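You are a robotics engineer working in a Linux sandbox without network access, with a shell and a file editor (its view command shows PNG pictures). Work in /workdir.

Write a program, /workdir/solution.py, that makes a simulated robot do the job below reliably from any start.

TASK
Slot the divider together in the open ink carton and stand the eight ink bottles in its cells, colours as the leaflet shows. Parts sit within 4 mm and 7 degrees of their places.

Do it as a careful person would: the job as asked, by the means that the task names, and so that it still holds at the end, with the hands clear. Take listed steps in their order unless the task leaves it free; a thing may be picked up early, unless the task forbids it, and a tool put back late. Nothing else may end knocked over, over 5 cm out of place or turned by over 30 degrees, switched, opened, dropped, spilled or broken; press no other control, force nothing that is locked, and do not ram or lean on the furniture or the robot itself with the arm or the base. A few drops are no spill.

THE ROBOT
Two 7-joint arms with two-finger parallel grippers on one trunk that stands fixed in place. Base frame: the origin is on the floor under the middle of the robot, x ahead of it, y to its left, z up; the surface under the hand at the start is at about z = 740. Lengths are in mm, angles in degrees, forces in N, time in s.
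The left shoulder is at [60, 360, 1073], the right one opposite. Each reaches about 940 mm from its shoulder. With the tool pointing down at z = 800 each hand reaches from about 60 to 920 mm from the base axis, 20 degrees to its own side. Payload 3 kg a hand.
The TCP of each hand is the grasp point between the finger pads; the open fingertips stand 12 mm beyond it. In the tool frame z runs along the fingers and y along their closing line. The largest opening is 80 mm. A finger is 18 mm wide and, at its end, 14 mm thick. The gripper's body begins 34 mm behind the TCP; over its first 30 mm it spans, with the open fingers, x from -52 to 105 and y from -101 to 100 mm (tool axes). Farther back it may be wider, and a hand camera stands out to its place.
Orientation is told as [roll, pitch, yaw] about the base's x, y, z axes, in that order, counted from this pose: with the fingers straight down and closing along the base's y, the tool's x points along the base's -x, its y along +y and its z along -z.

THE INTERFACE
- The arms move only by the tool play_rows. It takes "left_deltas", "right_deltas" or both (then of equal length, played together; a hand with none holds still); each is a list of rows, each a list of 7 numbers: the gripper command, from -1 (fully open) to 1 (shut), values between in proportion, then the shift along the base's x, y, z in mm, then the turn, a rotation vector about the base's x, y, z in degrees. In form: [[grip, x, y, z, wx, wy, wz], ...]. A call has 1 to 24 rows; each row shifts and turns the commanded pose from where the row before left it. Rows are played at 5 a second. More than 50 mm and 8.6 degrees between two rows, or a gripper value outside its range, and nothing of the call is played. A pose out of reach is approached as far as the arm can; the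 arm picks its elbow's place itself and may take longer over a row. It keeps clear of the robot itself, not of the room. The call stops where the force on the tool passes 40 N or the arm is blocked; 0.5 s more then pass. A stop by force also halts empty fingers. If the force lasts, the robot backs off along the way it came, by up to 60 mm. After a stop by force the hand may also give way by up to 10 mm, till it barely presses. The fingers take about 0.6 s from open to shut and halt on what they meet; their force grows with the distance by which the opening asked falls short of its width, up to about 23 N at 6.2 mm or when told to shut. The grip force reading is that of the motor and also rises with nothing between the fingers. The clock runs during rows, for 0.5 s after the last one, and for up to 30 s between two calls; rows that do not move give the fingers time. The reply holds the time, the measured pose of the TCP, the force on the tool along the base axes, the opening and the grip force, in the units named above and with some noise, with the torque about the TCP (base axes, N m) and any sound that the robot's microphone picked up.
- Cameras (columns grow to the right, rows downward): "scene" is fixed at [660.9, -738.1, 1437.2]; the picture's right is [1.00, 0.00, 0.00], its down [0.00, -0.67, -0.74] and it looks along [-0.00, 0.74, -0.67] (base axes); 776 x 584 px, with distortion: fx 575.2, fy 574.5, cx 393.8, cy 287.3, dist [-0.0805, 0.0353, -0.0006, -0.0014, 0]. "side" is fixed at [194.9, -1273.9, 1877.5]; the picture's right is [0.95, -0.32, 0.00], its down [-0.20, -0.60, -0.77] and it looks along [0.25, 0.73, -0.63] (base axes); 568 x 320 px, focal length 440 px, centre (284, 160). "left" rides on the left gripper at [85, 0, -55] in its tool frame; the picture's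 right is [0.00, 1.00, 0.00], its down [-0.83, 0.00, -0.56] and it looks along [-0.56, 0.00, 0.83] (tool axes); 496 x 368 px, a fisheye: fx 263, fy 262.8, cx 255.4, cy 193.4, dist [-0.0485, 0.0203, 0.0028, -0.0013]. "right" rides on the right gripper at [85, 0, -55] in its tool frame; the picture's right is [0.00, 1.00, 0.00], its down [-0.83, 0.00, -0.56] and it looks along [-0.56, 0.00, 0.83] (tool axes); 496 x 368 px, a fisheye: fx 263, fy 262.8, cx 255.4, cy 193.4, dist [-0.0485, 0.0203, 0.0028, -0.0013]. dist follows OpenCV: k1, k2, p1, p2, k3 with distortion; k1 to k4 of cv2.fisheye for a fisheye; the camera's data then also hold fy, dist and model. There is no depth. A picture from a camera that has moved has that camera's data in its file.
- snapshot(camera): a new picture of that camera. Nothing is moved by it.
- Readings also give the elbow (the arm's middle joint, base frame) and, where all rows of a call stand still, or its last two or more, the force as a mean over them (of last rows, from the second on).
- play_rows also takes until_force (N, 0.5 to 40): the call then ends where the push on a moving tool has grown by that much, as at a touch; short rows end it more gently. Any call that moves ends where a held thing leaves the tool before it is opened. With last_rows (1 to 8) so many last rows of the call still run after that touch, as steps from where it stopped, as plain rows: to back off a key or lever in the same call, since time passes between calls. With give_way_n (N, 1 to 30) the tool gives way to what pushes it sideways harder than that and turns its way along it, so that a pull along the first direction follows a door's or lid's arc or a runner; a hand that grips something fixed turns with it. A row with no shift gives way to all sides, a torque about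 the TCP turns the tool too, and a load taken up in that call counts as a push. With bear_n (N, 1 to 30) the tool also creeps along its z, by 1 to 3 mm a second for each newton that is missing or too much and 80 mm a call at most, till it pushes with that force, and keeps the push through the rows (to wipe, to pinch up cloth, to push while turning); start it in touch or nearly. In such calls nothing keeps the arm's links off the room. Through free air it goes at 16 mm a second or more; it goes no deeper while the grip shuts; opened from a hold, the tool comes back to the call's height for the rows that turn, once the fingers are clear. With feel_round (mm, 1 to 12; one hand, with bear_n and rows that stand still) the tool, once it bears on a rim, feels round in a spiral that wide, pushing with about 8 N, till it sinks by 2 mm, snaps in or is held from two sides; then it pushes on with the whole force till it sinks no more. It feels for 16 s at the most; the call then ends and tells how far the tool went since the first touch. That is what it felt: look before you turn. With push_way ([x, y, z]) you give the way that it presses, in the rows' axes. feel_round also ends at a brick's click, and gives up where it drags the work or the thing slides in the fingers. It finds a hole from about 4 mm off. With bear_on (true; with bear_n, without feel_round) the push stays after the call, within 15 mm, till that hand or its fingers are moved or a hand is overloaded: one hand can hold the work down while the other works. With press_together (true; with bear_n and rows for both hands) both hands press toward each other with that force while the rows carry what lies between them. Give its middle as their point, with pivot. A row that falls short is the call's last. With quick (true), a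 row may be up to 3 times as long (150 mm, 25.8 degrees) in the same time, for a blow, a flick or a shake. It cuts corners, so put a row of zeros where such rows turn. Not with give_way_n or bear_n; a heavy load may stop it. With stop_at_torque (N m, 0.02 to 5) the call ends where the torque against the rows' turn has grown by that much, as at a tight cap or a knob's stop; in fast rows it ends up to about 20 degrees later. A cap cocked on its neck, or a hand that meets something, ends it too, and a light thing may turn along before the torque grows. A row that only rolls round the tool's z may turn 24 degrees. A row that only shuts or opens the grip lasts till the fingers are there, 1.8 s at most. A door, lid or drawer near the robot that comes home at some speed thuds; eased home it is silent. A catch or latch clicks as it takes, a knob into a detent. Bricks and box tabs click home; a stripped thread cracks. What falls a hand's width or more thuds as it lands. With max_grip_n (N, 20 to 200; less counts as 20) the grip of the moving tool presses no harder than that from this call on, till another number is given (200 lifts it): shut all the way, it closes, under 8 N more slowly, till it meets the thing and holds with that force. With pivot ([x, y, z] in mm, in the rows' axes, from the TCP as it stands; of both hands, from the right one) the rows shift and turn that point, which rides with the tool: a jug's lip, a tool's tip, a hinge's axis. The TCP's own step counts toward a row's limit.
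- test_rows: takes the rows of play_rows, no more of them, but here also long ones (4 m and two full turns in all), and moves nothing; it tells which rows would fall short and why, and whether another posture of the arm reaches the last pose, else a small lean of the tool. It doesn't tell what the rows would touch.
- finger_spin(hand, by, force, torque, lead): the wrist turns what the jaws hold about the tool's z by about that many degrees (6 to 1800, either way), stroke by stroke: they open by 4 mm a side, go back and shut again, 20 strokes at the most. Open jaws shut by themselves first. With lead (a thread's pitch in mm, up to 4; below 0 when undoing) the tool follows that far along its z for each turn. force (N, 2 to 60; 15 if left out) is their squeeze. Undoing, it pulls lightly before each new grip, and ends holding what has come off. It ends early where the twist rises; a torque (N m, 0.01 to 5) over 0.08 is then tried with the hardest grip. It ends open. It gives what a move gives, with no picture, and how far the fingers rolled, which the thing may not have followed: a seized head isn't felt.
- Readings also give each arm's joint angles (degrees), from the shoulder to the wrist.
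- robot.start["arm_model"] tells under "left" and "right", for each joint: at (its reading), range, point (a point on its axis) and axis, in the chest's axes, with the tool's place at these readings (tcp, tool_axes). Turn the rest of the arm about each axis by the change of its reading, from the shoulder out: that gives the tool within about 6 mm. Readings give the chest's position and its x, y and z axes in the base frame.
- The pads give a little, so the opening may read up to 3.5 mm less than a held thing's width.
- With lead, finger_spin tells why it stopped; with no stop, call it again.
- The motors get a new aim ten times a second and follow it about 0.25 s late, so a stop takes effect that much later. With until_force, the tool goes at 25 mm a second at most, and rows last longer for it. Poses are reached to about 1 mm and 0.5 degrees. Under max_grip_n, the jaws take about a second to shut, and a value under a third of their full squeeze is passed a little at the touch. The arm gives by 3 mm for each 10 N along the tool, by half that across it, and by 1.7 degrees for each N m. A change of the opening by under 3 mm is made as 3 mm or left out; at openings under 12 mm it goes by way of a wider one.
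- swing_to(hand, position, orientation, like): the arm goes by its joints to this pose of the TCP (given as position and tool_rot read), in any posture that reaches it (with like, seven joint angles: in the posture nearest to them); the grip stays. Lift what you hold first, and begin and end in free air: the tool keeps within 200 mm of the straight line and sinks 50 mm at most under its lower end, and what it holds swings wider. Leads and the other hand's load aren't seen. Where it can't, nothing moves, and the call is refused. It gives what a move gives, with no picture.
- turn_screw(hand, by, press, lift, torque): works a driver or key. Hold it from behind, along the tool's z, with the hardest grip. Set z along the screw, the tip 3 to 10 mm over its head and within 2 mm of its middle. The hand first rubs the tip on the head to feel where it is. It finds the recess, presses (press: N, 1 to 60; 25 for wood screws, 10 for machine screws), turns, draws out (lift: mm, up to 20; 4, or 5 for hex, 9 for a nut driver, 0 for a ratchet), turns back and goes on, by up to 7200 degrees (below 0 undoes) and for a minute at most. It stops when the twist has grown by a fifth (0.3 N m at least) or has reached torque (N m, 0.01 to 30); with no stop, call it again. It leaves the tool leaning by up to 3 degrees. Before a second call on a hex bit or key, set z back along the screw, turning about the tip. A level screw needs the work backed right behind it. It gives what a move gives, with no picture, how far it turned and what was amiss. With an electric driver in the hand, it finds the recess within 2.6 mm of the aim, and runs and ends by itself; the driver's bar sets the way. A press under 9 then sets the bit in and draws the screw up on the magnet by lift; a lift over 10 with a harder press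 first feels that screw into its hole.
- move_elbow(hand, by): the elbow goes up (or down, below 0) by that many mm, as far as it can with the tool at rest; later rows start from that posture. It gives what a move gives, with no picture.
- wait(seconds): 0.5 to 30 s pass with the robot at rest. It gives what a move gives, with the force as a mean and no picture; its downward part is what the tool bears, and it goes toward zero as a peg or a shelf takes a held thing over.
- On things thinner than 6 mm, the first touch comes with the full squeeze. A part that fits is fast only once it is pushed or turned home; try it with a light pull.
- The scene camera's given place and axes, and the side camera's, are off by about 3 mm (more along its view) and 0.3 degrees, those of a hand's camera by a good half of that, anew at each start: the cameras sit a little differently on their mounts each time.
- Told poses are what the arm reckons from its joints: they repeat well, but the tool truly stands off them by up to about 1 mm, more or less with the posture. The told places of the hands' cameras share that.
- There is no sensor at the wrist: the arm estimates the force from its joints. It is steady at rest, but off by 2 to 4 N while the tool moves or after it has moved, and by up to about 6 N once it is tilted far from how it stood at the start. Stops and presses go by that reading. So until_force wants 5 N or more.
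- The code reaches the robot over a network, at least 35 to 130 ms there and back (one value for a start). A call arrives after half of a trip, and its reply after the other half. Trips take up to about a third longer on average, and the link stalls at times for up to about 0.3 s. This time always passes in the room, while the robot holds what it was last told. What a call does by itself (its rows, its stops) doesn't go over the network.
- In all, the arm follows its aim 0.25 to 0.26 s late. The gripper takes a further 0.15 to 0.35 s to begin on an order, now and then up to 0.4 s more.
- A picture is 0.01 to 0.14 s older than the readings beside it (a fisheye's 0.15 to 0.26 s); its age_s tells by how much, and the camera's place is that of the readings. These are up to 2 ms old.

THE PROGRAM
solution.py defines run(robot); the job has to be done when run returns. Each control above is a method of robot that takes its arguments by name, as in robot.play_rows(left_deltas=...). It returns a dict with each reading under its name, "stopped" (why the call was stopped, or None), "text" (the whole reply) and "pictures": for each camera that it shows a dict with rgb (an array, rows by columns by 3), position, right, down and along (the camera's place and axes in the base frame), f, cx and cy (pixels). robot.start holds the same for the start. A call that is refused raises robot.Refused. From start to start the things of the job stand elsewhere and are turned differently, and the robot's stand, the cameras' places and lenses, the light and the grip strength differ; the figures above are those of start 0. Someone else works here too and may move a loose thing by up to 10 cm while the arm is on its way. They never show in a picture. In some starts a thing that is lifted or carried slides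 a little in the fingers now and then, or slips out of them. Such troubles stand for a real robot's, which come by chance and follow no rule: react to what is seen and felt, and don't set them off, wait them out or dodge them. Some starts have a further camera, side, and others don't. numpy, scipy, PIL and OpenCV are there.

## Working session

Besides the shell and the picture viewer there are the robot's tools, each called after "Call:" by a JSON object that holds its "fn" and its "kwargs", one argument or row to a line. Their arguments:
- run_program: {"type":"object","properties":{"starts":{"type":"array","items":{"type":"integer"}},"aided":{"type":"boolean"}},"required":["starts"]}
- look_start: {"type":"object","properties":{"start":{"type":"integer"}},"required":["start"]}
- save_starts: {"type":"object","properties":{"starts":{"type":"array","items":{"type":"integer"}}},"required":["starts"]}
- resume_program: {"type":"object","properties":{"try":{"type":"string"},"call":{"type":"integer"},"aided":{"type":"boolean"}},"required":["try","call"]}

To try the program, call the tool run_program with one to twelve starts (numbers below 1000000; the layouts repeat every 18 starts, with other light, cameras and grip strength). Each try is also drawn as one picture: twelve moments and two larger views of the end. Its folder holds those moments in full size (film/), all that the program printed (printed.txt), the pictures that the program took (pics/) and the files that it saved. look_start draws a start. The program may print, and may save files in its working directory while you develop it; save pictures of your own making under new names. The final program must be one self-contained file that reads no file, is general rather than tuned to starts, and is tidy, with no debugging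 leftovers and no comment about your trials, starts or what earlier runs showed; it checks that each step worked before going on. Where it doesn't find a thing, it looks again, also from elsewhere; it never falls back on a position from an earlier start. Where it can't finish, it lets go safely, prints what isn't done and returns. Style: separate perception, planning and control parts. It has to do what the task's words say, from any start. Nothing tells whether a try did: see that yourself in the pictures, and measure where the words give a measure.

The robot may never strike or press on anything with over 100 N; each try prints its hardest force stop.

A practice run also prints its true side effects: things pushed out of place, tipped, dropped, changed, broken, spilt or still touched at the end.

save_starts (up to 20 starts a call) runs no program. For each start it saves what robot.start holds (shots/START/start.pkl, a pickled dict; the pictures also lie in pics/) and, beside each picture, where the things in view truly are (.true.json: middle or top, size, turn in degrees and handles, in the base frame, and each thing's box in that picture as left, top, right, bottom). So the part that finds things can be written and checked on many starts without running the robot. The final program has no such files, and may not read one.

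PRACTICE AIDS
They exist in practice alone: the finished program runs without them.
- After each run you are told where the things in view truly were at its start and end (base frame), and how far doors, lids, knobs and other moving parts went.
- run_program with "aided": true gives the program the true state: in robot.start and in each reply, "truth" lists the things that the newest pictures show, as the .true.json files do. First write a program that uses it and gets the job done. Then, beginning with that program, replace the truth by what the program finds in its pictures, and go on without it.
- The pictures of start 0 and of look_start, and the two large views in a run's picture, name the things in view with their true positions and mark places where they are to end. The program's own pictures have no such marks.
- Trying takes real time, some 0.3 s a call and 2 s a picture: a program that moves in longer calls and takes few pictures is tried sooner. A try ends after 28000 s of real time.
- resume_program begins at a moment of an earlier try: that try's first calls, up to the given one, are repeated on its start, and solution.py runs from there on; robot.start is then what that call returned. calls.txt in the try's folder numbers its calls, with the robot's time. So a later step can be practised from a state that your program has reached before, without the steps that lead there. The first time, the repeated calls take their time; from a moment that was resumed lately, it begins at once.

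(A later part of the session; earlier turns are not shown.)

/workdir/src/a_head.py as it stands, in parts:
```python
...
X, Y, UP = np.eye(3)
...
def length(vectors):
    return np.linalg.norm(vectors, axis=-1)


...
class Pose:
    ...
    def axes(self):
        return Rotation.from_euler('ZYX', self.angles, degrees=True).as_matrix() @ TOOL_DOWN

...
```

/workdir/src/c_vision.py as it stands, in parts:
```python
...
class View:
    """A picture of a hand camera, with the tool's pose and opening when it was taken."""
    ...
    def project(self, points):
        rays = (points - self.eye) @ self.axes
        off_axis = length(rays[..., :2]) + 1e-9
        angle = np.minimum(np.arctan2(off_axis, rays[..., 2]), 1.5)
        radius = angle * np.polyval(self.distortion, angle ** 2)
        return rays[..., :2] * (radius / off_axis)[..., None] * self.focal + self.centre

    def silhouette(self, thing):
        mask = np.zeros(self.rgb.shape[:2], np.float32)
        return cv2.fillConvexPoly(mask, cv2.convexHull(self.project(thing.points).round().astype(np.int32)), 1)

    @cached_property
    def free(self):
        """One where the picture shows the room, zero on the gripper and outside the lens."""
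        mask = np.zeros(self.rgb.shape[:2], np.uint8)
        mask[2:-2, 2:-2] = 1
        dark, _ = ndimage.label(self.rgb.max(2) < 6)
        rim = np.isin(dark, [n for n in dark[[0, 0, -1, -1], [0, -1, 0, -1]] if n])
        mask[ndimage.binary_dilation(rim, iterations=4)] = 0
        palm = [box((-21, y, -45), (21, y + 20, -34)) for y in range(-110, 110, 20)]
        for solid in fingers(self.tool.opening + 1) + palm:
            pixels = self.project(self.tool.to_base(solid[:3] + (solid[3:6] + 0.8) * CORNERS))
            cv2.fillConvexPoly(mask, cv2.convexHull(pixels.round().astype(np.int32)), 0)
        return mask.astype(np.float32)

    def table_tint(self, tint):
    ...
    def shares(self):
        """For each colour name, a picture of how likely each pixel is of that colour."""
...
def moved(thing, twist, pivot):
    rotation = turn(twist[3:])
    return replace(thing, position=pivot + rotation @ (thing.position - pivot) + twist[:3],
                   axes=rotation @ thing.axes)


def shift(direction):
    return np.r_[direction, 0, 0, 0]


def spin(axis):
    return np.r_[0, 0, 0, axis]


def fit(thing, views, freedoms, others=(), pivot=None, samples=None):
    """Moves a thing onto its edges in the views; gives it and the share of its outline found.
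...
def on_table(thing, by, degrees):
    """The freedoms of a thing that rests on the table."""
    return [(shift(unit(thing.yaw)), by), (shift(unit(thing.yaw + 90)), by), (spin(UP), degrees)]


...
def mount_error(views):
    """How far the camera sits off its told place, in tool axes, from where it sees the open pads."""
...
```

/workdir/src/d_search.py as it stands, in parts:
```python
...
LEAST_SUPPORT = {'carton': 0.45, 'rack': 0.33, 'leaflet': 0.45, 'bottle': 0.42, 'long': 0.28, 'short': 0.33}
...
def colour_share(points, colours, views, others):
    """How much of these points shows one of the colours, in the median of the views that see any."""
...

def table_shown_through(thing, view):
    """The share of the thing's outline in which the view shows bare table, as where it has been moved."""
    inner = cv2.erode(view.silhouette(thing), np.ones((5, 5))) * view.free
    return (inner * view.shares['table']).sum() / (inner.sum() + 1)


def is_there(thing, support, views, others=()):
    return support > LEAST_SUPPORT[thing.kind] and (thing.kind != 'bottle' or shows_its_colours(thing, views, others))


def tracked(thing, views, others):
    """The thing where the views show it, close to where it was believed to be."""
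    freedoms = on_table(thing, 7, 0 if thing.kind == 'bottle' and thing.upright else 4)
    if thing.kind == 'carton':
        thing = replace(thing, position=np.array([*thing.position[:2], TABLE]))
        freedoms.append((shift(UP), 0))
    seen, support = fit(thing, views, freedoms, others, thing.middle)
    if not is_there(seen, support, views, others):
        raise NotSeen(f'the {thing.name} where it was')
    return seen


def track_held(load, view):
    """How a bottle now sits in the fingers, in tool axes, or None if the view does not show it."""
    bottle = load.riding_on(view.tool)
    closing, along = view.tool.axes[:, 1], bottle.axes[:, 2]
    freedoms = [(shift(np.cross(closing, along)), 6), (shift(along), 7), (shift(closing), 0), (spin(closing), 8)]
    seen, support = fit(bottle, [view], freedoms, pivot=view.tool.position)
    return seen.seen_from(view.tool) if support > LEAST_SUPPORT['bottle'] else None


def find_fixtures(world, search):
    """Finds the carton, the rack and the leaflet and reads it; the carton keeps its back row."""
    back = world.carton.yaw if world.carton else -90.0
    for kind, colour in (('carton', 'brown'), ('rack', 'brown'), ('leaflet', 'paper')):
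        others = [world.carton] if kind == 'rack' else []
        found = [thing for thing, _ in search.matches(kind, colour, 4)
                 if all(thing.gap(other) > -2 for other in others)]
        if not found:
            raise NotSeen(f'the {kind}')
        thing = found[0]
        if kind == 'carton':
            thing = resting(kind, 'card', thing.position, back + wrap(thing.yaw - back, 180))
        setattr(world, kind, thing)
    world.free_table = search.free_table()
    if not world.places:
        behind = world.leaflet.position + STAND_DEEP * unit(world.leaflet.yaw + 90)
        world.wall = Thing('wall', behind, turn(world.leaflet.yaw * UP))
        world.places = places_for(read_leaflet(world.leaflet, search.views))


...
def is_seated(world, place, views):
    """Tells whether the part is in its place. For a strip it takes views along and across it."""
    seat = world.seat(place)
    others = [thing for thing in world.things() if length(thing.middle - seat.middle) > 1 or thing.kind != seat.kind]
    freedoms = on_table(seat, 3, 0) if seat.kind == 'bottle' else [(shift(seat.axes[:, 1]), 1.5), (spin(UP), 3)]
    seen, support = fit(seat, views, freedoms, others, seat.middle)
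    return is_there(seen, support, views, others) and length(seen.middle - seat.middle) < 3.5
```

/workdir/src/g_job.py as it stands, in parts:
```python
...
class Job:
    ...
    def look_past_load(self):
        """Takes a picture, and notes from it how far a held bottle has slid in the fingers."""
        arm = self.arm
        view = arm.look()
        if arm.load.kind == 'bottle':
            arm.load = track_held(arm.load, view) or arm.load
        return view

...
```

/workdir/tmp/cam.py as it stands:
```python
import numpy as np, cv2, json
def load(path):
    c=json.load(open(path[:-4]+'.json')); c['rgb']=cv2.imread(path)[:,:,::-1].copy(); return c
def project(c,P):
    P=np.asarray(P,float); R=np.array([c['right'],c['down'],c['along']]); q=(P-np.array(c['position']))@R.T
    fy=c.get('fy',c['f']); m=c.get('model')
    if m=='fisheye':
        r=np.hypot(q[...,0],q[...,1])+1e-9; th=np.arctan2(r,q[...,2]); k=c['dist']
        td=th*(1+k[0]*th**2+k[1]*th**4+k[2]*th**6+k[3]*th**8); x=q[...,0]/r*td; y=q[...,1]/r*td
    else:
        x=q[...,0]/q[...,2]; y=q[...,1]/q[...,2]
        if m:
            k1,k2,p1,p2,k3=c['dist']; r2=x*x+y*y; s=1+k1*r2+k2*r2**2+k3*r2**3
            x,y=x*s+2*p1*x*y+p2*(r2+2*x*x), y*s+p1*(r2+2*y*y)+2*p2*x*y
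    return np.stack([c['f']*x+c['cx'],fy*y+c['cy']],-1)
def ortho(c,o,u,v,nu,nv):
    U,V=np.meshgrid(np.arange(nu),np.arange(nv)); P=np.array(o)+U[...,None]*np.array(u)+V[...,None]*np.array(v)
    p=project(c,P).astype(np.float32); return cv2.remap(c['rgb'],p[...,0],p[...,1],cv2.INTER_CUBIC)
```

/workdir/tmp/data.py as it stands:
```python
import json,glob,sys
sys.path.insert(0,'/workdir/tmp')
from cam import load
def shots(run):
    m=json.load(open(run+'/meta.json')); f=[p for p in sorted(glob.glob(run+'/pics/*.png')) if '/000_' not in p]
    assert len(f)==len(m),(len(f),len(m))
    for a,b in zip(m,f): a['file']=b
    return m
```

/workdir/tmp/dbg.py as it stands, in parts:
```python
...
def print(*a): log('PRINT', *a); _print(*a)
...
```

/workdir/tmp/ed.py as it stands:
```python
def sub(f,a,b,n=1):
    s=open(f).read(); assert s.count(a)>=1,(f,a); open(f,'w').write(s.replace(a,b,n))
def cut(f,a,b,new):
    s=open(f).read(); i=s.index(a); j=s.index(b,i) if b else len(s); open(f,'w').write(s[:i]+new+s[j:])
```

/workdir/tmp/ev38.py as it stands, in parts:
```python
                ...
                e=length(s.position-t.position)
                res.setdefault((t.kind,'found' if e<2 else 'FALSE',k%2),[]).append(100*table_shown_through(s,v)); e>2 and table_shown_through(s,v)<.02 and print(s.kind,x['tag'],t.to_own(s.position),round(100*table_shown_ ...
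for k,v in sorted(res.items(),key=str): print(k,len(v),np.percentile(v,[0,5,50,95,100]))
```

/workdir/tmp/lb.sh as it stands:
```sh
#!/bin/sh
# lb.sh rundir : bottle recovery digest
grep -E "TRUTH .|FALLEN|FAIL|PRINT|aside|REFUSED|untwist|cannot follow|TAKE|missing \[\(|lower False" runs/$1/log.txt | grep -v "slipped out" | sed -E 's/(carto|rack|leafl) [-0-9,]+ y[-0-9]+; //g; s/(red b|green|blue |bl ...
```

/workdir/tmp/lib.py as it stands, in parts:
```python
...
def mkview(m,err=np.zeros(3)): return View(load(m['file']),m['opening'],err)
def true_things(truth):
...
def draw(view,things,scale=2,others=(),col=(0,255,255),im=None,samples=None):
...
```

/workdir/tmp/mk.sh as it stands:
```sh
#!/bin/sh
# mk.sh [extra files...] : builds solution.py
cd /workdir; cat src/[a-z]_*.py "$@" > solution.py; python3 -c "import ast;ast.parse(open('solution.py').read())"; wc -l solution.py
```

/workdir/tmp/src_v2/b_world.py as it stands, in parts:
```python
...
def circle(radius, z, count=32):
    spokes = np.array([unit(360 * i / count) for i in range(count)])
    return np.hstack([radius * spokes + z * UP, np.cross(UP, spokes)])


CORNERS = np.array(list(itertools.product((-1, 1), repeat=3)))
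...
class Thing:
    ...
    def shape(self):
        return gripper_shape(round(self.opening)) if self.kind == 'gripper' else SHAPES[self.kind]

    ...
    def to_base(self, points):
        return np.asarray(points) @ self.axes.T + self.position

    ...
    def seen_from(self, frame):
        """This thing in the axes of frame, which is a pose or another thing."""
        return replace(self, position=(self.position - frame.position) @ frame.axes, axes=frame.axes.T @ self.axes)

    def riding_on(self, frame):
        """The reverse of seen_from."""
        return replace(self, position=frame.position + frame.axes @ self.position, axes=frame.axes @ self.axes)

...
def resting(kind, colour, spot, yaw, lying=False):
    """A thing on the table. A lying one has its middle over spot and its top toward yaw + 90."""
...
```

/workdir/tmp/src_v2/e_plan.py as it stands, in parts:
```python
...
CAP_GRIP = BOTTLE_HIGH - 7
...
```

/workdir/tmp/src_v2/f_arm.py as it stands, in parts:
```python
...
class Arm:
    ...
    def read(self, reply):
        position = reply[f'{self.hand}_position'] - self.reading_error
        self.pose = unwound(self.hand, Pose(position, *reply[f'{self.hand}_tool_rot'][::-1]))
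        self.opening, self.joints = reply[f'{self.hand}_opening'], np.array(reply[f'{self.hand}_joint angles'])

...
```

```bash
cd /workdir && PYTHONPATH=tmp python3 - <<'E'
from ed import *
cut('src/d_search.py','def table_shown_through','def is_there','''def table_shown_through(thing, view):
    """The share of a thing's square parts that shows bare table, as it does once the thing has been moved."""
    parts = [view.silhouette(thing.to_base(solid[:3] + solid[3:6] * CORNERS)) for solid in thing.shape.solids]
    inner = cv2.erode(np.max(parts, axis=0), np.ones((5, 5))) * view.free
    return (inner * view.shares['table']).sum() / (inner.sum() + 1)


''')
sub('src/c_vision.py','''    def silhouette(self, thing):
        mask = np.zeros(self.rgb.shape[:2], np.float32)
        return cv2.fillConvexPoly(mask, cv2.convexHull(self.project(thing.points).round().astype(np.int32)), 1)
''','''    def silhouette(self, points):
        """A picture: one within the convex outline of these points, zero elsewhere."""
        hull = cv2.convexHull(self.project(points).round().astype(np.int32))
        return cv2.fillConvexPoly(np.zeros(self.rgb.shape[:2], np.float32), hull, 1)
''')
sub('src/c_vision.py','''        mask = np.zeros(self.rgb.shape[:2], np.uint8)
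        mask[2:-2, 2:-2] = 1''','''        mask = np.zeros(self.rgb.shape[:2], np.float32)
        mask[2:-2, 2:-2] = 1''')
sub('src/c_vision.py','''            pixels = self.project(self.tool.to_base(solid[:3] + (solid[3:6] + 0.8) * CORNERS))
            cv2.fillConvexPoly(mask, cv2.convexHull(pixels.round().astype(np.int32)), 0)
        return mask.astype(np.float32)
''','''            mask *= 1 - self.silhouette(self.tool.to_base(solid[:3] + (solid[3:6] + 0.8) * CORNERS))
        return mask
''')
sub('src/d_search.py','view.silhouette(thing), np','view.silhouette(thing.points), np')
sub('src/d_search.py','''    seen, support = fit(thing, views, freedoms, others, thing.middle)
    if not is_there''','''    seen, support = fit(thing, views, freedoms, others, thing.middle)
    if thing.kind in ('carton', 'rack'):
        support -= 8 * np.mean([table_shown_through(seen, view) for view in views])
    if not is_there''')
s=open('tmp/ev38.py').read()
s=s.replace("e>2 and table_shown_through(s,v)<.02 and print","e>5 and print")
open('tmp/ev38.py','w').write(s)
E
cd tmp; OMP_NUM_THREADS=1 python3 ev38.py; cat ../runs/02[2-8]*/log.txt ../runs/017*/log.txt | grep -E "track (carton|rack)" | awk '{k=$3; v=$4; n[k]++; if(v<0.62) low[k]=low[k]" "v} END{for(k in n) print k,n[k],substr(low[k],1,400)}'
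```

```text
carton look_past_load [-44.81   0.03  -0.09] 0.0
carton fill [ 4.96 -0.96 -3.32] 0.0
carton fill [39.68  0.12  0.43] 0.0
carton fill [39.65  0.12  0.45] 0.0
carton look_past_load [27.83 -0.34  1.2 ] 0.02
carton look_past_load [74.38 -0.43  1.41] 0.74
carton look_past_load [-78.71  -0.03   1.24] 0.7
carton look_past_load [-41.38  -0.39  -1.67] 0.56
carton look_past_load [-13.49  -0.     0.08] 0.05
carton look_closely [ 6.93 -0.02 -0.02] 0.74
carton look_closely [-10.38   0.04   0.01] 1.89
carton look_past_load [62.6  -0.    0.07] 0.04
carton look_past_load [19.62  0.05  0.63] 1.17
carton fill [-6.43 -0.   -0.04] 0.08
carton look_past_load [-8.2   0.01 -0.06] 0.59
carton look_closely [10.05  0.07 -0.24] 1.68
carton fill [41.39 -0.02  0.22] 2.94
('carton', 'FALSE', 0) 15 [0.   0.   0.08 2.06 2.94]
('carton', 'FALSE', 1) 17 [0.   0.   0.13 1.31 1.89]
('carton', 'found', 0) 12 [0.   0.   0.   0.04 0.06]
('carton', 'found', 1) 33 [0.   0.   0.   0.04 0.13]
('carton', 'rejected', 0) 405 [0. 0. 0. 0. 0.]
('carton', 'rejected', 1) 382 [0. 0. 0. 0. 0.]
('carton', 'true') 144 [0.   0.   0.   0.1  0.29]
('rack', 'FALSE', 0) 1 [0.37 0.37 0.37 0.37 0.37]
('rack', 'found', 1) 3 [0.   0.   0.   0.02 0.02]
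('rack', 'rejected', 0) 74 [0. 0. 0. 0. 0.]
('rack', 'rejected', 1) 72 [0. 0. 0. 0. 0.]
('rack', 'true') 25 [0.   0.   0.   0.   0.02]
carton 430 
rack 116  0.50 0.58 0.60 0.59 0.60 0.56 0.57 0.58 0.49 0.58 0.60 0.47 0.58 0.56 0.49 0.55 0.60 0.49 0.61 0.47 0.60 0.52 0.61 0.53 0.59 0.52 0.59 0.55 0.59 0.61 0.60 0.60 0.60 0.51 0.53 0.51 0.50 0.58 0.57 0.59 0.60 0.52 0.59 0.56 0.51 0.48 0.54
```

```bash
cd /workdir && PYTHONPATH=tmp python3 - <<'E'
from ed import *
sub('src/d_search.py',"(spin(UP), 3)]","(spin(UP), 5)]")
E
tmp/mk.sh tmp/dbg.py
```

```text
2032 solution.py
```

Call:
{"fn": "run_program", "kwargs": {
  "starts": [279,268,228,263,251],
  "aided": true
}}

```text
start 279: the program ran to its end; ended at 693 s after 514 calls; force stops 0; side effects: none; picture: runs/033_start279/film.png
truly, at the start (base frame, mm): open ink carton middle [504.0, 128.0, 767.0], turned -61.0 degrees; long divider strip middle [681.0, 300.0, 772.0], turned -109.0 degrees; short divider strip middle [539.0, 349.0, 772.0], turned -109.0 degrees; short divider strip middle [587.0, 332.0, 772.0], turned -109.0 degrees; short divider strip middle [634.0, 316.0, 772.0], turned -109.0 degrees; black stencil ink bottle middle [611.0, -44.0, 783.0], turned -87.0 degrees; black stencil ink bottle middle [443.0, -302.0, 783.0], turned -158.0 degrees; blue stencil ink bottle middle [685.0, -110.0, 783.0], turned 140.0 degrees; blue stencil ink bottle middle [386.0, -146.0, 783.0], turned -106.0 degrees; red stencil ink bottle middle [739.0, -13.0, 783.0], turned 35.0 degrees; red stencil ink bottle middle [602.0, -169.0, 783.0], turned 132.0 degrees; green stencil ink bottle middle [699.0, -175.0, 783.0], turned 97.0 degrees; green stencil ink bottle middle [489.0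, -103.0, 783.0], turned -118.0 degrees; strip rack middle [610.0, 324.0, 751.0], turned -109.0 degrees
truly, at the end (base frame, mm): open ink carton middle [504.0, 128.0, 767.0], turned -61.0 degrees; long divider strip middle [505.0, 128.0, 768.0], turned 119.0 degrees; short divider strip middle [504.0, 128.0, 768.0], turned -151.0 degrees; short divider strip middle [486.0, 163.0, 768.0], turned -155.0 degrees; short divider strip middle [523.0, 93.0, 768.0], turned -150.0 degrees; black stencil ink bottle middle [551.0, 87.0, 787.0], turned -13.0 degrees; black stencil ink bottle middle [477.0, 136.0, 787.0], turned -98.0 degrees; blue stencil ink bottle middle [458.0, 170.0, 787.0], turned 125.0 degrees; blue stencil ink bottle middle [532.0, 121.0, 787.0], turned -32.0 degrees; red stencil ink bottle middle [517.0, 67.0, 787.0], turned 155.0 degrees; red stencil ink bottle middle [513.0, 156.0, 787.0], turned -138.0 degrees; green stencil ink bottle middle [497.0, 101.0, 787.0], turned 155.0 degrees; green stencil ink bottle middle [493.0, 191.0, 787.0], turned -87.0 degrees; strip rack middle [609.0, 325.0, 751.0], turned -109.0 degrees
the green bottle slipped out of the right hand; looking round again
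the red bottle slipped out of the right hand; looking round again
cannot see the red bottle where it was; looking round again
done

start 268: the program ran to its end; ended at 451 s after 326 calls; force stops 0; side effects: none; picture: runs/033_start268/film.png
truly, at the start (base frame, mm): open ink carton middle [528.0, -15.0, 767.0], turned 120.0 degrees; long divider strip middle [640.0, 228.0, 772.0], turned -70.0 degrees; short divider strip middle [499.0, 177.0, 772.0], turned -70.0 degrees; short divider strip middle [546.0, 194.0, 772.0], turned -70.0 degrees; short divider strip middle [593.0, 211.0, 772.0], turned -70.0 degrees; black stencil ink bottle middle [915.0, -260.0, 783.0], turned 101.0 degrees; black stencil ink bottle middle [731.0, -41.0, 783.0], turned -1.0 degrees; blue stencil ink bottle middle [598.0, -254.0, 783.0], turned -34.0 degrees; blue stencil ink bottle middle [865.0, 43.0, 783.0], turned 22.0 degrees; red stencil ink bottle middle [686.0, -207.0, 783.0], turned -157.0 degrees; red stencil ink bottle middle [549.0, -430.0, 783.0], turned -158.0 degrees; green stencil ink bottle middle [772.0, -250.0, 783.0], turned -57.0 degrees; green stencil ink bottle middle [826.0, -352.0, 783.0], turned 32.0 degrees; strip rack middle [570.0, 202.0, 751.0], turned -70.0 degrees
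truly, at the end (base frame, mm): open ink carton middle [529.0, -14.0, 767.0], turned 120.0 degrees; long divider strip middle [529.0, -13.0, 768.0], turned -60.0 degrees; short divider strip middle [529.0, -13.0, 768.0], turned 28.0 degrees; short divider strip middle [509.0, 22.0, 768.0], turned 30.0 degrees; short divider strip middle [549.0, -48.0, 768.0], turned 29.0 degrees; black stencil ink bottle middle [502.0, -6.0, 787.0], turned 160.0 degrees; black stencil ink bottle middle [576.0, -55.0, 787.0], turned 72.0 degrees; blue stencil ink bottle middle [556.0, -21.0, 787.0], turned 56.0 degrees; blue stencil ink bottle middle [482.0, 29.0, 787.0], turned 51.0 degrees; red stencil ink bottle middle [537.0, 14.0, 787.0], turned -65.0 degrees; red stencil ink bottle middle [542.0, -74.0, 787.0], turned -69.0 degrees; green stencil ink bottle middle [522.0, -41.0, 787.0], turned 2.0 degrees; green stencil ink bottle middle [517.0, 49.0, 787.0], turned 79.0 degrees
done

start 228: the program ran to its end; ended at 473 s after 340 calls; force stops 0; side effects: none; picture: runs/033_start228/film.png
truly, at the start (base frame, mm): open ink carton middle [772.0, 161.0, 767.0], turned 153.0 degrees; long divider strip middle [853.0, 410.0, 772.0], turned -73.0 degrees; short divider strip middle [709.0, 366.0, 772.0], turned -73.0 degrees; short divider strip middle [757.0, 380.0, 772.0], turned -73.0 degrees; short divider strip middle [805.0, 395.0, 772.0], turned -73.0 degrees; black stencil ink bottle middle [820.0, -334.0, 783.0], turned -54.0 degrees; black stencil ink bottle middle [777.0, -49.0, 783.0], turned 170.0 degrees; blue stencil ink bottle middle [687.0, -99.0, 783.0], turned -142.0 degrees; blue stencil ink bottle middle [526.0, -189.0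, 783.0], turned 80.0 degrees; red stencil ink bottle middle [660.0, 13.0, 783.0], turned -106.0 degrees; red stencil ink bottle middle [626.0, -267.0, 783.0], turned 150.0 degrees; green stencil ink bottle middle [774.0, -114.0, 783.0], turned -70.0 degrees; green stencil ink bottle middle [549.0, -90.0, 783.0], turned -87.0 degrees
truly, at the end (base frame, mm): open ink carton middle [772.0, 162.0, 767.0], turned 153.0 degrees; long divider strip middle [772.0, 162.0, 768.0], turned -27.0 degrees; short divider strip middle [772.0, 162.0, 768.0], turned 63.0 degrees; short divider strip middle [736.0, 180.0, 768.0], turned 62.0 degrees; short divider strip middle [807.0, 144.0, 768.0], turned 63.0 degrees; black stencil ink bottle middle [743.0, 153.0, 787.0], turned -37.0 degrees; black stencil ink bottle middle [834.0, 152.0, 787.0], turned -171.0 degrees; blue stencil ink bottle middle [798.0, 170.0, 787.0], turned -124.0 degrees; blue stencil ink bottle middle [710.0, 171.0, 787.0], turned 172.0 degrees; red stencil ink bottle middle [763.0, 189.0, 787.0], turned -88.0 degrees; red stencil ink bottle middle [815.0, 117.0, 787.0], turned -147.0 degrees; green stencil ink bottle middle [781.0, 135.0, 787.0], turned -22.0 degrees; green stencil ink bottle middle [728.0, 206.0, 787.0], turned -53.0 degrees
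done

start 263: the program ran to its end; ended at 692 s after 488 calls; force stops 0; side effects: none; picture: runs/033_start263/film.png
truly, at the start (base frame, mm): open ink carton middle [696.0, 29.0, 767.0], turned 92.0 degrees; long divider strip middle [822.0, 247.0, 772.0], turned -83.0 degrees; short divider strip middle [673.0, 228.0, 772.0], turned -83.0 degrees; short divider strip middle [723.0, 234.0, 772.0], turned -83.0 degrees; short divider strip middle [773.0, 240.0, 772.0], turned -83.0 degrees; black stencil ink bottle middle [800.0, -246.0, 783.0], turned 38.0 degrees; black stencil ink bottle middle [807.0, -61.0, 783.0], turned 53.0 degrees; blue stencil ink bottle middle [675.0, -329.0, 783.0], turned -160.0 degrees; blue stencil ink bottle middle [846.0, 0.0, 783.0], turned 110.0 degrees; red stencil ink bottle middle [796.0, -162.0, 783.0], turned -74.0 degrees; red stencil ink bottle middle [765.0, -386.0, 783.0], turned -148.0 degrees; green stencil ink bottle middle [883.0, -437.0, 783.0], turned -79.0 degrees; green stencil ink bottle middle [621.0, -446.0, 783.0], turned 20.0 degrees; strip rack middle [748.0, 237.0, 751.0], turned -83.0 degrees
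truly, at the end (base frame, mm): open ink carton middle [698.0, 27.0, 767.0], turned 92.0 degrees; long divider strip middle [698.0, 27.0, 768.0], turned -88.0 degrees; short divider strip middle [698.0, 27.0, 768.0], turned 2.0 degrees; short divider strip middle [697.0, 67.0, 768.0], turned 0.0 degrees; short divider strip middle [699.0, -13.0, 768.0], turned 1.0 degrees; black stencil ink bottle middle [720.0, -32.0, 787.0], turned 100.0 degrees; black stencil ink bottle middle [679.0, 45.0, 787.0], turned 84.0 degrees; blue stencil ink bottle middle [719.0, 8.0, 787.0], turned 43.0 degrees; blue stencil ink bottle middle [676.0, 86.0, 787.0], turned 81.0 degrees; red stencil ink bottle middle [717.0, 48.0, 787.0], turned -13.0 degrees; red stencil ink bottle middle [681.0, -33.0, 787.0], turned -99.0 degrees; green stencil ink bottle middle [679.0, 6.0, 787.0], turned -32.0 degrees; green stencil ink bottle middle [716.0, 88.0, 787.0], turned 66.0 degrees
the blue bottle slipped out of the right hand; looking round again
the red bottle slipped out of the right hand; looking round again
done

start 251: the program ran to its end; ended at 434 s after 317 calls; force stops 0; side effects: none; picture: runs/033_start251/film.png
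truly, at the start (base frame, mm): open ink carton middle [613.0, -4.0, 767.0], turned -98.0 degrees; long divider strip middle [687.0, 191.0, 772.0], turned -108.0 degrees; short divider strip middle [544.0, 236.0, 772.0], turned -108.0 degrees; short divider strip middle [591.0, 221.0, 772.0], turned -108.0 degrees; short divider strip middle [639.0, 206.0, 772.0], turned -108.0 degrees; black stencil ink bottle middle [705.0, -422.0, 783.0], turned -1.0 degrees; black stencil ink bottle middle [733.0, -95.0, 783.0], turned 120.0 degrees; blue stencil ink bottle middle [664.0, -203.0, 783.0], turned 156.0 degrees; blue stencil ink bottle middle [790.0, -185.0, 783.0], turned 170.0 degrees; red stencil ink bottle middle [649.0, -283.0, 783.0], turned -55.0 degrees; red stencil ink bottle middle [759.0, -295.0, 783.0], turned 151.0 degrees; green stencil ink bottle middle [516.0, -361.0, 783.0], turned 127.0 degrees; green stencil ink bottle middle [814.0, -364.0, 783.0], turned -112.0 degrees; strip rack middle [615.0, 214.0, 751.0], turned -108.0 degrees
truly, at the end (base frame, mm): open ink carton middle [614.0, -9.0, 767.0], turned -98.0 degrees; long divider strip middle [615.0, -8.0, 768.0], turned -98.0 degrees; short divider strip middle [609.0, -48.0, 768.0], turned -9.0 degrees; short divider strip middle [620.0, 31.0, 768.0], turned -9.0 degrees; short divider strip middle [615.0, -8.0, 768.0], turned -9.0 degrees; black stencil ink bottle middle [625.0, -70.0, 787.0], turned 66.0 degrees; black stencil ink bottle middle [597.0, 14.0, 787.0], turned 140.0 degrees; blue stencil ink bottle middle [631.0, -31.0, 787.0], turned -152.0 degrees; blue stencil ink bottle middle [603.0, 54.0, 787.0], turned 147.0 degrees; red stencil ink bottle middle [587.0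, -65.0, 787.0], turned -19.0 degrees; red stencil ink bottle middle [637.0, 9.0, 787.0], turned -142.0 degrees; green stencil ink bottle middle [642.0, 48.0, 787.0], turned 164.0 degrees; green stencil ink bottle middle [592.0, -25.0, 787.0], turned -75.0 degrees
done
```

```bash
cd /workdir && python3 tmp/chk.py 033; tmp/lb.sh 033_start279 200; echo; tmp/lb.sh 033_start263 200; for s in 279 268 228 263 251; do echo $s $(grep -E "  track " runs/033_start$s/log.txt | awk '{k=$3; v=($4=="bottle"?$5:$4); if(!(k in m)||v<m[k]) m[k]=v} END{for(k in m) printf "%s %s ",k,m[k]}') held $(grep "  held" runs/033_start$s/log.txt | awk '{print $5}' | sort -n | head -1) seated $(grep "  seated" runs/033_start$s/log.txt | awk '{print $6}' | sort -n | head -2) $(tail -1 runs/033_start$s/log.txt); done
```

```text
033_start228 OK  strips 0.7 bottles 2.1 angle 1 RGKBKBRG
033_start251 OK  strips 1.4 bottles 1.3 angle 1 GRBKBKGR
033_start263 OK  strips 0.4 bottles 2.1 angle 2 RGKBKBRG
033_start268 OK  strips 1.4 bottles 2.0 angle 2 RGKBKBRG
033_start279 OK  strips 1.4 bottles 1.8 angle 4 GRBKBKGR
  36.1   TRUTH long  [681, 300, 772] y-109 t0; short [539, 349, 772] y-109 t0; short [587, 332, 772] y-109 t0; short [634, 316, 772] y-109 t0
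 234.3   TRUTH long  [504, 128, 768] y119 t0; short [504, 128, 768] y-151 t0; short [485, 163, 768] y-155 t1; short [523, 92, 768] y-151 t0
 300.6   TRUTH long  [504, 128, 768] y119 t0; short [504, 128, 768] y-151 t0; short [485, 163, 768] y-155 t1; short [523, 92, 768] y-151 t0; red s [768, -69, 757] y30 t90
 317.7 SURVEY missing [] red b 769,-69 y-151 FALLEN z756 t90 err [0.6, -0.4, -1.0] tilt 90; 
 317.7 TAKE red left cost 50 [756, -46, 762] y-61 p-30 -> [410, 8, 762] y-180 p-30
 327.5   track red 0.71 FAIL [748, -32, 756] y-151 p0 err [0.6, -0.4, -1.0] tilt 90
 327.5 PRINT cannot see the red where it was
 335.6   TRUTH long  [504, 128, 768] y119 t0; short [504, 128, 768] y-151 t0; short [485, 163, 768] y-155 t1; short [523, 92, 768] y-151 t0; red s [768, -69, 757] y30 t90
 352.9 SURVEY missing [] red b 769,-69 y-151 FALLEN z756 t90 err [0.8, -0.3, -1.0] tilt 90; 
 352.9 TAKE red right cost 49 [756, -46, 762] y119 p30 -> [410, 8, 762] y-0 p30
 375.0   aside [427, 8, 756] y90 p0 False
 393.3   TRUTH long  [504, 128, 768] y119 t0; short [504, 128, 768] y-151 t0; short [485, 163, 768] y-155 t1; short [523, 92, 768] y-151 t0; red s [385, 5, 757] y-90 t90
 410.3 SURVEY missing [] red b 385,3 y90 FALLEN z756 t90 err [0.4, -1.6, -1.0] tilt 90; 
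 410.3 TAKE red left cost 47 [345, 3, 761] y-180 p42 -> [475, -57, 823] y15 p-48
 429.1   aside [480, -56, 739] y0 p0 True
 452.5   TRUTH long  [504, 128, 768] y119 t0; short [504, 128, 768] y-151 t0; short [485, 163, 768] y-155 t1; short [523, 92, 768] y-151 t0
 693.2 PRINT done

  32.6   TRUTH long  [822, 247, 772] y-83 t0; short [673, 228, 772] y-83 t0; short [723, 234, 772] y-83 t0; short [773, 240, 772] y-83 t0
 295.6   TRUTH long  [698, 27, 768] y-88 t0; short [698, 26, 768] y2 t0; short [696, 66, 768] y2 t0; short [699, -13, 768] y2 t1; blue  [723, -143, 757] y-168 t90
 313.2 SURVEY missing [] blue  725,-144 y-167 FALLEN z756 t90 err [1.7, -1.3, -1.0] tilt 90; 
 313.2 TAKE blue right cost 14 [726, -151, 759] y-77 p0 -> [480, 15, 759] y90 p0
 334.4   aside [480, -35, 756] y0 p0 False
 356.9   TRUTH long  [698, 27, 768] y-88 t0; short [698, 26, 768] y2 t0; short [696, 66, 768] y2 t0; short [699, -13, 768] y2 t1; blue  [479, 5, 757] y0 t90
 374.7 SURVEY missing [] blue  481,5 y0 FALLEN z756 t90 err [2.2, -0.1, -1.0] tilt 90; 
 374.7 TAKE blue right cost 30 [481, 43, 758] y90 p42 -> [417, -58, 820] y105 p-48
 393.3   aside [416, -56, 739] y0 p0 True
 414.2   TRUTH long  [698, 27, 768] y-88 t0; short [698, 26, 768] y2 t0; short [696, 66, 768] y2 t0; short [699, -13, 768] y2 t1
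 547.0   lower False [0.6, 0.3, 24.8]
 557.0   lower False [0.6, -0.5, 24.8]
 566.9   lower False [1.0, 1.0, 23.4]
 627.1   TRUTH long  [698, 27, 768] y-88 t0; short [698, 27, 768] y2 t0; short [697, 67, 768] y0 t0; short [699, -13, 768] y2 t0
 691.5 PRINT done
279 red 0.65 carton 0.71 black 0.79 rack 0.57 blue 0.72 green 0.77 held 0.67 seated 0.61 0.62 693.2 END real 660.63 cpu 41.03
268 red 0.74 carton 0.66 black 0.69 rack 0.54 blue 0.68 green 0.65 held 0.70 seated 0.58 0.61 451.0 END real 456.45 cpu 15.25
228 red 0.81 carton 0.62 black 0.76 rack 0.50 blue 0.76 green 0.79 held 0.66 seated 0.61 0.62 472.5 END real 469.29 cpu 15.16
263 red 0.65 carton 0.66 black 0.64 rack 0.49 blue 0.55 green 0.60 held 0.64 seated 0.51 0.52 691.5 END real 673.08 cpu 33.63
251 red 0.71 carton 0.69 black 0.67 rack 0.44 blue 0.66 green 0.65 held 0.70 seated 0.58 0.59 434.1 END real 438.23 cpu 15.13
```

```bash
cd /workdir && awk '$1>520 && $1<600' runs/033_start263/log.txt | cut -c1-150; awk '$1>317 && $1<329' runs/033_start279/log.txt | cut -c1-150
```

```text
 521.8   touch 6 [0.3, -0.0, 4.7]
 521.8   lower True [0.3, -0.0, 0.7]
 524.6   pic 71 fill
 524.6   track carton 0.72 [0.1, 0.5, -0.1] 0.06 err [1.2, -0.7, -3.5] tilt 0
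 524.6   seated blue bottle True 0.52 [0.2, 0.1, 0.0] err [1.2, -0.7, -0.5] tilt 0
 524.6 TAKE black bottle right cost 21 [809, -62, 818] y15 p-10 r0 -> [678, 46, 822] y47 p-10 r0
 527.6   pic 72 take
 527.6   track black bottle 0.72 [0.1, 1.2, 0.0] 0.00 err [1.7, -0.3, -1.0] tilt 0
 533.8   grasped 23.70
 538.0   pic 73 look_past_load
 538.0   held black bottle 0.68 [1.0, 0.1, -1.8] 0.06 err [0.4, -0.8, 0.3] tilt 0
 538.0   track carton 0.75 [-0.0, -0.1, -1.2] -0.14 err [1.1, -0.9, -4.7] tilt 0
 539.8   pic 74 look_past_load
 539.8   held black bottle 0.64 [1.1, -0.1, -4.1] -2.07 err [-1.7, -3.4, 3.5] tilt 0
 539.8   track carton 0.71 [-0.2, 0.2, 0.3] -0.01 err [0.9, -0.6, -4.4] tilt 0
 547.0   lower False [0.6, 0.3, 24.8]
 549.8   pic 75 look_past_load
 549.8   held black bottle 0.64 [-0.0, 0.0, 0.1] -0.07 err [-1.7, -2.8, 3.8] tilt 2
 549.8   track carton 0.71 [-0.0, 0.1, 0.3] 0.05 err [0.9, -0.5, -4.1] tilt 0
 557.0   lower False [0.6, -0.5, 24.8]
 559.7   pic 76 look_past_load
 559.7   held black bottle 0.65 [-0.1, -0.0, 0.9] 0.45 err [-0.7, -2.4, 2.9] tilt 2
 559.7   track carton 0.71 [0.2, -0.0, -0.1] 0.02 err [1.1, -0.5, -4.2] tilt 0
 566.9   lower False [1.0, 1.0, 23.4]
 569.5   pic 77 look_past_load
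 569.5   held black bottle 0.66 [-0.7, 0.2, 3.4] 2.16 err [0.7, -0.2, -0.5] tilt 2
 569.5   track carton 0.70 [-0.1, -0.0, -0.3] -0.09 err [1.0, -0.6, -4.5] tilt 0
 577.2   touch 6 [0.3, -0.3, 4.8]
 577.2   lower True [0.3, -0.3, 0.8]
 580.5   pic 78 fill
 580.5   track carton 0.71 [-0.0, 0.3, 0.1] -0.00 err [1.0, -0.3, -4.4] tilt 0
 580.5   seated black bottle True 0.56 [0.6, 1.9, 0.0] err [1.3, 0.5, -1.4] tilt 0
 580.5 TAKE green bottle right cost 31 [886, -439, 818] y0 p-10 r0 -> [680, 6, 822] y47 p-10 r0
 585.6   pic 79 take
 585.6   track green bottle 0.64 [-1.2, 1.6, 0.0] -0.00 err [1.4, -0.1, -1.0] tilt 0
 592.1   grasped 22.70
 597.9   pic 80 look_past_load
 597.9   held green bottle 0.68 [-0.4, -0.0, -1.1] -0.16 err [1.2, -0.5, -0.8] tilt 0
 597.9   track carton 0.79 [-0.3, -0.6, 0.1] -0.01 err [0.8, -0.9, -4.4] tilt 0
 599.7   pic 81 look_past_load
 599.7   held green bottle 0.77 [0.3, -0.1, -0.1] 0.23 err [0.7, -0.1, -0.4] tilt 0
 599.7   track carton 0.66 [0.5, 0.0, -0.1] 0.09 err [1.2, -0.9, -4.4] tilt 0
 317.7   pic 46 look_round
 317.7 SURVEY missing [] carto 505,127 y-61; rack 610,323 y71; leafl 836,71 y-85; red b 602,-170 y0; red b 769,-69 y-151 FALLEN z756 t90 err [0.6, -0.
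 317.7 TAKE red bottle left cost 50 [756, -46, 762] y-61 p-30 r0 -> [410, 8, 762] y-180 p-30 r0
 327.5   pic 47 take
 327.5   track red bottle 0.71 FAIL [748, -32, 756] y-151 p0 r0 err [0.6, -0.4, -1.0] tilt 90
 327.5 PRINT cannot see the red bottle where it was; looking round again
```

```bash
cd /workdir/tmp && cat > ev39.py <<'E'
from lib import *
import pickle,re
rows=[]
for d in sorted(glob.glob('/workdir/runs/033_*')+glob.glob('/workdir/runs/012_*')+glob.glob('/workdir/runs/024_*')):
    m=shots(d); err={h:mount_error([mkview(x) for x in m[:6] if x['cam']==h]) for h in('left','right')}
    for i,x in enumerate(m):
        if x['tag']!='look_past_load' or x['opening']<15 or x['opening']>28: continue
        v=mkview(x,err[x['cam']]); T=[t for t in x['truth'] if 'bottle' in t['name'] and length(np.array(t['centre'])-v.tool.to_base((0,0,36)))<20]
        if not T or v.tool.axes[2,2]>-.8: continue
        t=T[0]; col=t['name'].split()[0]
        nominal=Thing('bottle',v.tool.position-CAP_GRIP*UP,np.eye(3),col); true=np.array(t['centre'])-UP
        # bias of the camera frame from the carton
        c=[q for q in true_things(x['truth']) if q.kind=='carton']
        if not c: continue
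        try: cs=tracked(c[0],[v],[nominal])
        except NotSeen: continue
        true=true+(cs.position-c[0].position)*(1,1,0)
        rows.append(dict(run=d[-12:],i=i,file=x['file'],err=err[x['cam']],opening=x['opening'],col=col,true=true,tilt=t['tilt'],off=(true-nominal.middle)@v.tool.axes))
pickle.dump(rows,open('held.pkl','wb'))
O=np.array([r['off'] for r in rows]); print(len(O),'true offset from nominal (tool axes) pct 1,10,50,90,99'); print(np.percentile(O,[1,10,50,90,99],axis=0).T)
for r in rows:
    if abs(r['off'][0])>2 or abs(r['off'][2])>3 or r['tilt']>1: print(r['run'],r['i'],r['col'],np.round(r['off'],1),r['tilt'],end=' | ')
E
OMP_NUM_THREADS=1 python3 ev39.py
```

```text
281 true offset from nominal (tool axes) pct 1,10,50,90,99
[[-2.03 -1.28 -0.18  0.9   2.21]
 [-1.49 -0.89 -0.12  0.46  1.11]
 [-1.37 -0.79 -0.02  0.87  1.52]]
/012_start10 35 green [ 2.6 -0.9 -0.3] 0 | /012_start10 40 red [ 0.6  0.2 -0.1] 2 | /012_start10 52 blue [-1.4 -0.8 -0.3] 2 | /012_start14 69 black [ 2.1  0.3 -0.4] 0 | /012_start15 32 red [-1.2  0.6  0.1] 2 | /012_start15 36 blue [-0.7  0.1  0.1] 2 | /012_start15 63 red [-1.6 -0.1  1.5] 2 | /012_start17 55 black [-0.4  0.1  0.6] 2 | /012_start17 63 red [-0.1 -0.1  1. ] 2 | s/012_start5 64 red [-2.3  1.   0.2] 1 | s/012_start6 36 blue [ 0.9 -1.1  0.1] 3 | s/012_start9 43 blue [ 2.  -0.3 -0.5] 0 | /024_start11 35 red [-2.1 -0.3  0.4] 1 | s/024_start4 31 green [-0.4 -0.4  0.5] 2 | 033_start251 43 black [-2.   0.   0.9] 1 | 033_start263 75 black [ 2.5 -0.4 -0.7] 2 | 033_start263 76 black [ 2.7  0.  -0.8] 2 | 033_start263 77 black [ 2.2 -0.4 -0.9] 2 | 033_start268 39 blue [-2.   0.7 -0. ] 0 | 
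```

```bash
cd /workdir/tmp && cat > ev40.py <<'E'
from lib import *
import pickle
rows=pickle.load(open('held.pkl','rb')); rng=np.random.default_rng(0); R={}
def fr(b,v,w):
    closing, along = v.tool.axes[:, 1], b.axes[:, 2]
    return [(shift(np.cross(closing, along)), w[0]), (shift(along), w[1]), (shift(closing), 0), (spin(closing), w[2])]
def cur(b,v): 
    s,p=fit(b,[v],fr(b,v,(6,7,8)),pivot=v.tool.position); return s if p>.42 else b
def narrow(b,v): return fit(b,[v],fr(b,v,(2,2,2)),pivot=v.tool.position)[0]
def gated(g):
    def f(b,v):
        n,pn=fit(b,[v],fr(b,v,(1,1,1)),pivot=v.tool.position); s,p=fit(b,[v],fr(b,v,(6,7,8)),pivot=v.tool.position)
        return s if p>pn+g else n
    return f
M=dict(nominal=lambda b,v:b,cur=cur,narrow=narrow,g04=gated(.04),g08=gated(.08))
for r in rows:
    v=View(load(r['file']),r['opening'],r['err']); b=Thing('bottle',v.tool.position-CAP_GRIP*UP,np.eye(3),r['col'])
    good=narrow(b,v)
    tw=np.r_[v.tool.axes@(rng.uniform(-4,4),0,rng.uniform(0,5)),v.tool.axes[:,1]*rng.uniform(-4,4)]
    for k,f in M.items():
        s=f(b,v); R.setdefault(k,[]).append([length((s.middle-r['true'])[:2]),abs((s.middle-r['true'])[2]),length((s.position-b.position)[:2])])
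        s=f(moved(b,-tw,v.tool.position),v); R.setdefault(k+' slid',[]).append([length((s.middle-r['true'])[:2]),abs((s.middle-r['true'])[2]),length((s.position-good.position)[:2])])
for k,a in sorted(R.items(),key=lambda p:'slid' in p[0]): print(f'{k:13s}','xy',np.percentile(np.array(a)[:,0],[50,90,98,100]),'z',np.percentile(np.array(a)[:,1],[50,98,100]),'foot',np.percentile(np.array(a)[:,2],[50,90,98,100]))
E
OMP_NUM_THREADS=1 python3 ev40.py
```

```text
nominal       xy [0.82 1.64 2.21 2.75] z [0.39 1.48 1.75] foot [0. 0. 0. 0.]
cur           xy [0.81 1.74 2.86 3.94] z [0.54 4.   5.87] foot [0.73 2.01 3.25 6.76]
narrow        xy [0.77 1.44 2.02 2.49] z [0.52 2.09 3.67] foot [0.67 1.88 2.97 4.5 ]
g04           xy [0.74 1.4  1.9  2.35] z [0.51 1.58 3.67] foot [0.67 1.85 2.96 4.5 ]
g08           xy [0.73 1.39 1.9  2.27] z [0.51 1.56 2.55] foot [0.67 1.85 2.96 4.5 ]
nominal slid  xy [2.07 4.73 6.32 7.7 ] z [2.83 5.11 5.92] foot [ 3.    6.9   9.01 10.28]
cur slid      xy [0.83 1.74 2.9  4.1 ] z [0.52 4.36 5.87] foot [0.   0.04 1.23 1.88]
narrow slid   xy [0.83 1.95 4.06 7.36] z [0.59 5.86 8.82] foot [ 0.    0.26  4.53 11.67]
g04 slid      xy [0.82 1.72 2.52 3.81] z [0.56 3.55 4.56] foot [0.01 0.15 1.14 1.44]
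g08 slid      xy [0.83 1.81 2.56 3.81] z [0.56 3.56 4.56] foot [0.01 0.21 1.17 1.44]
```

```bash
cd /workdir && PYTHONPATH=tmp python3 - <<'E'
from ed import *
cut('src/d_search.py','def track_held','def find_fixtures','''def track_held(load, view):
    """How a bottle now sits in the fingers, in tool axes. A long slide is believed only if it clearly fits better."""
    bottle = load.riding_on(view.tool)
    closing, along = view.tool.axes[:, 1], bottle.axes[:, 2]
    motions = (shift(np.cross(closing, along)), shift(along), spin(closing), shift(closing))
    near, far = (fit(bottle, [view], list(zip(motions, window)), pivot=view.tool.position)
                 for window in ((1, 1, 1, 0), (6, 7, 8, 0)))
    seen, support = far if far[1] > near[1] + 0.08 else near
    return seen.seen_from(view.tool) if support > LEAST_SUPPORT['bottle'] else load


''')
sub('src/g_job.py',"track_held(arm.load, view) or arm.load","track_held(arm.load, view)")
E
cd tmp; cat > ev41.py <<'E'
from lib import *
m=shots('/workdir/runs/033_start279'); err={h:mount_error([mkview(x) for x in m[:6] if x['cam']==h]) for h in('left','right')}
x=m[47]; v=mkview(x,err[x['cam']]); b=resting('bottle','red',(769,-69),-151,True); b,s=fit(b,[v],on_table(b,7,4),[],b.middle)
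cap,label=(b.to_base(np.outer(h,UP)) for h in((58,72,78,84),(20,25,30)))
print(s,colour_share(cap,('red',),[v],[]),{k:round(float(colour_share(label,(k,),[v],[])),2) for k in v.shares})
im=draw(v,[],1.5)
for p in v.project(np.vstack([cap,label])): cv2.circle(im,tuple((p*1.5).astype(int)),2,(0,255,255),-1)
cv2.imwrite('m0.jpg',im)
E
python3 ev41.py
```

```text
0.7060223983396091 0.259458 {'table': 0.0, 'red': 1.0, 'green': 0.0, 'blue': 0.0, 'black': 0.0, 'paper': 0.0, 'brown': 0.0, 'wood': 0.0, 'card': 0.0}
```

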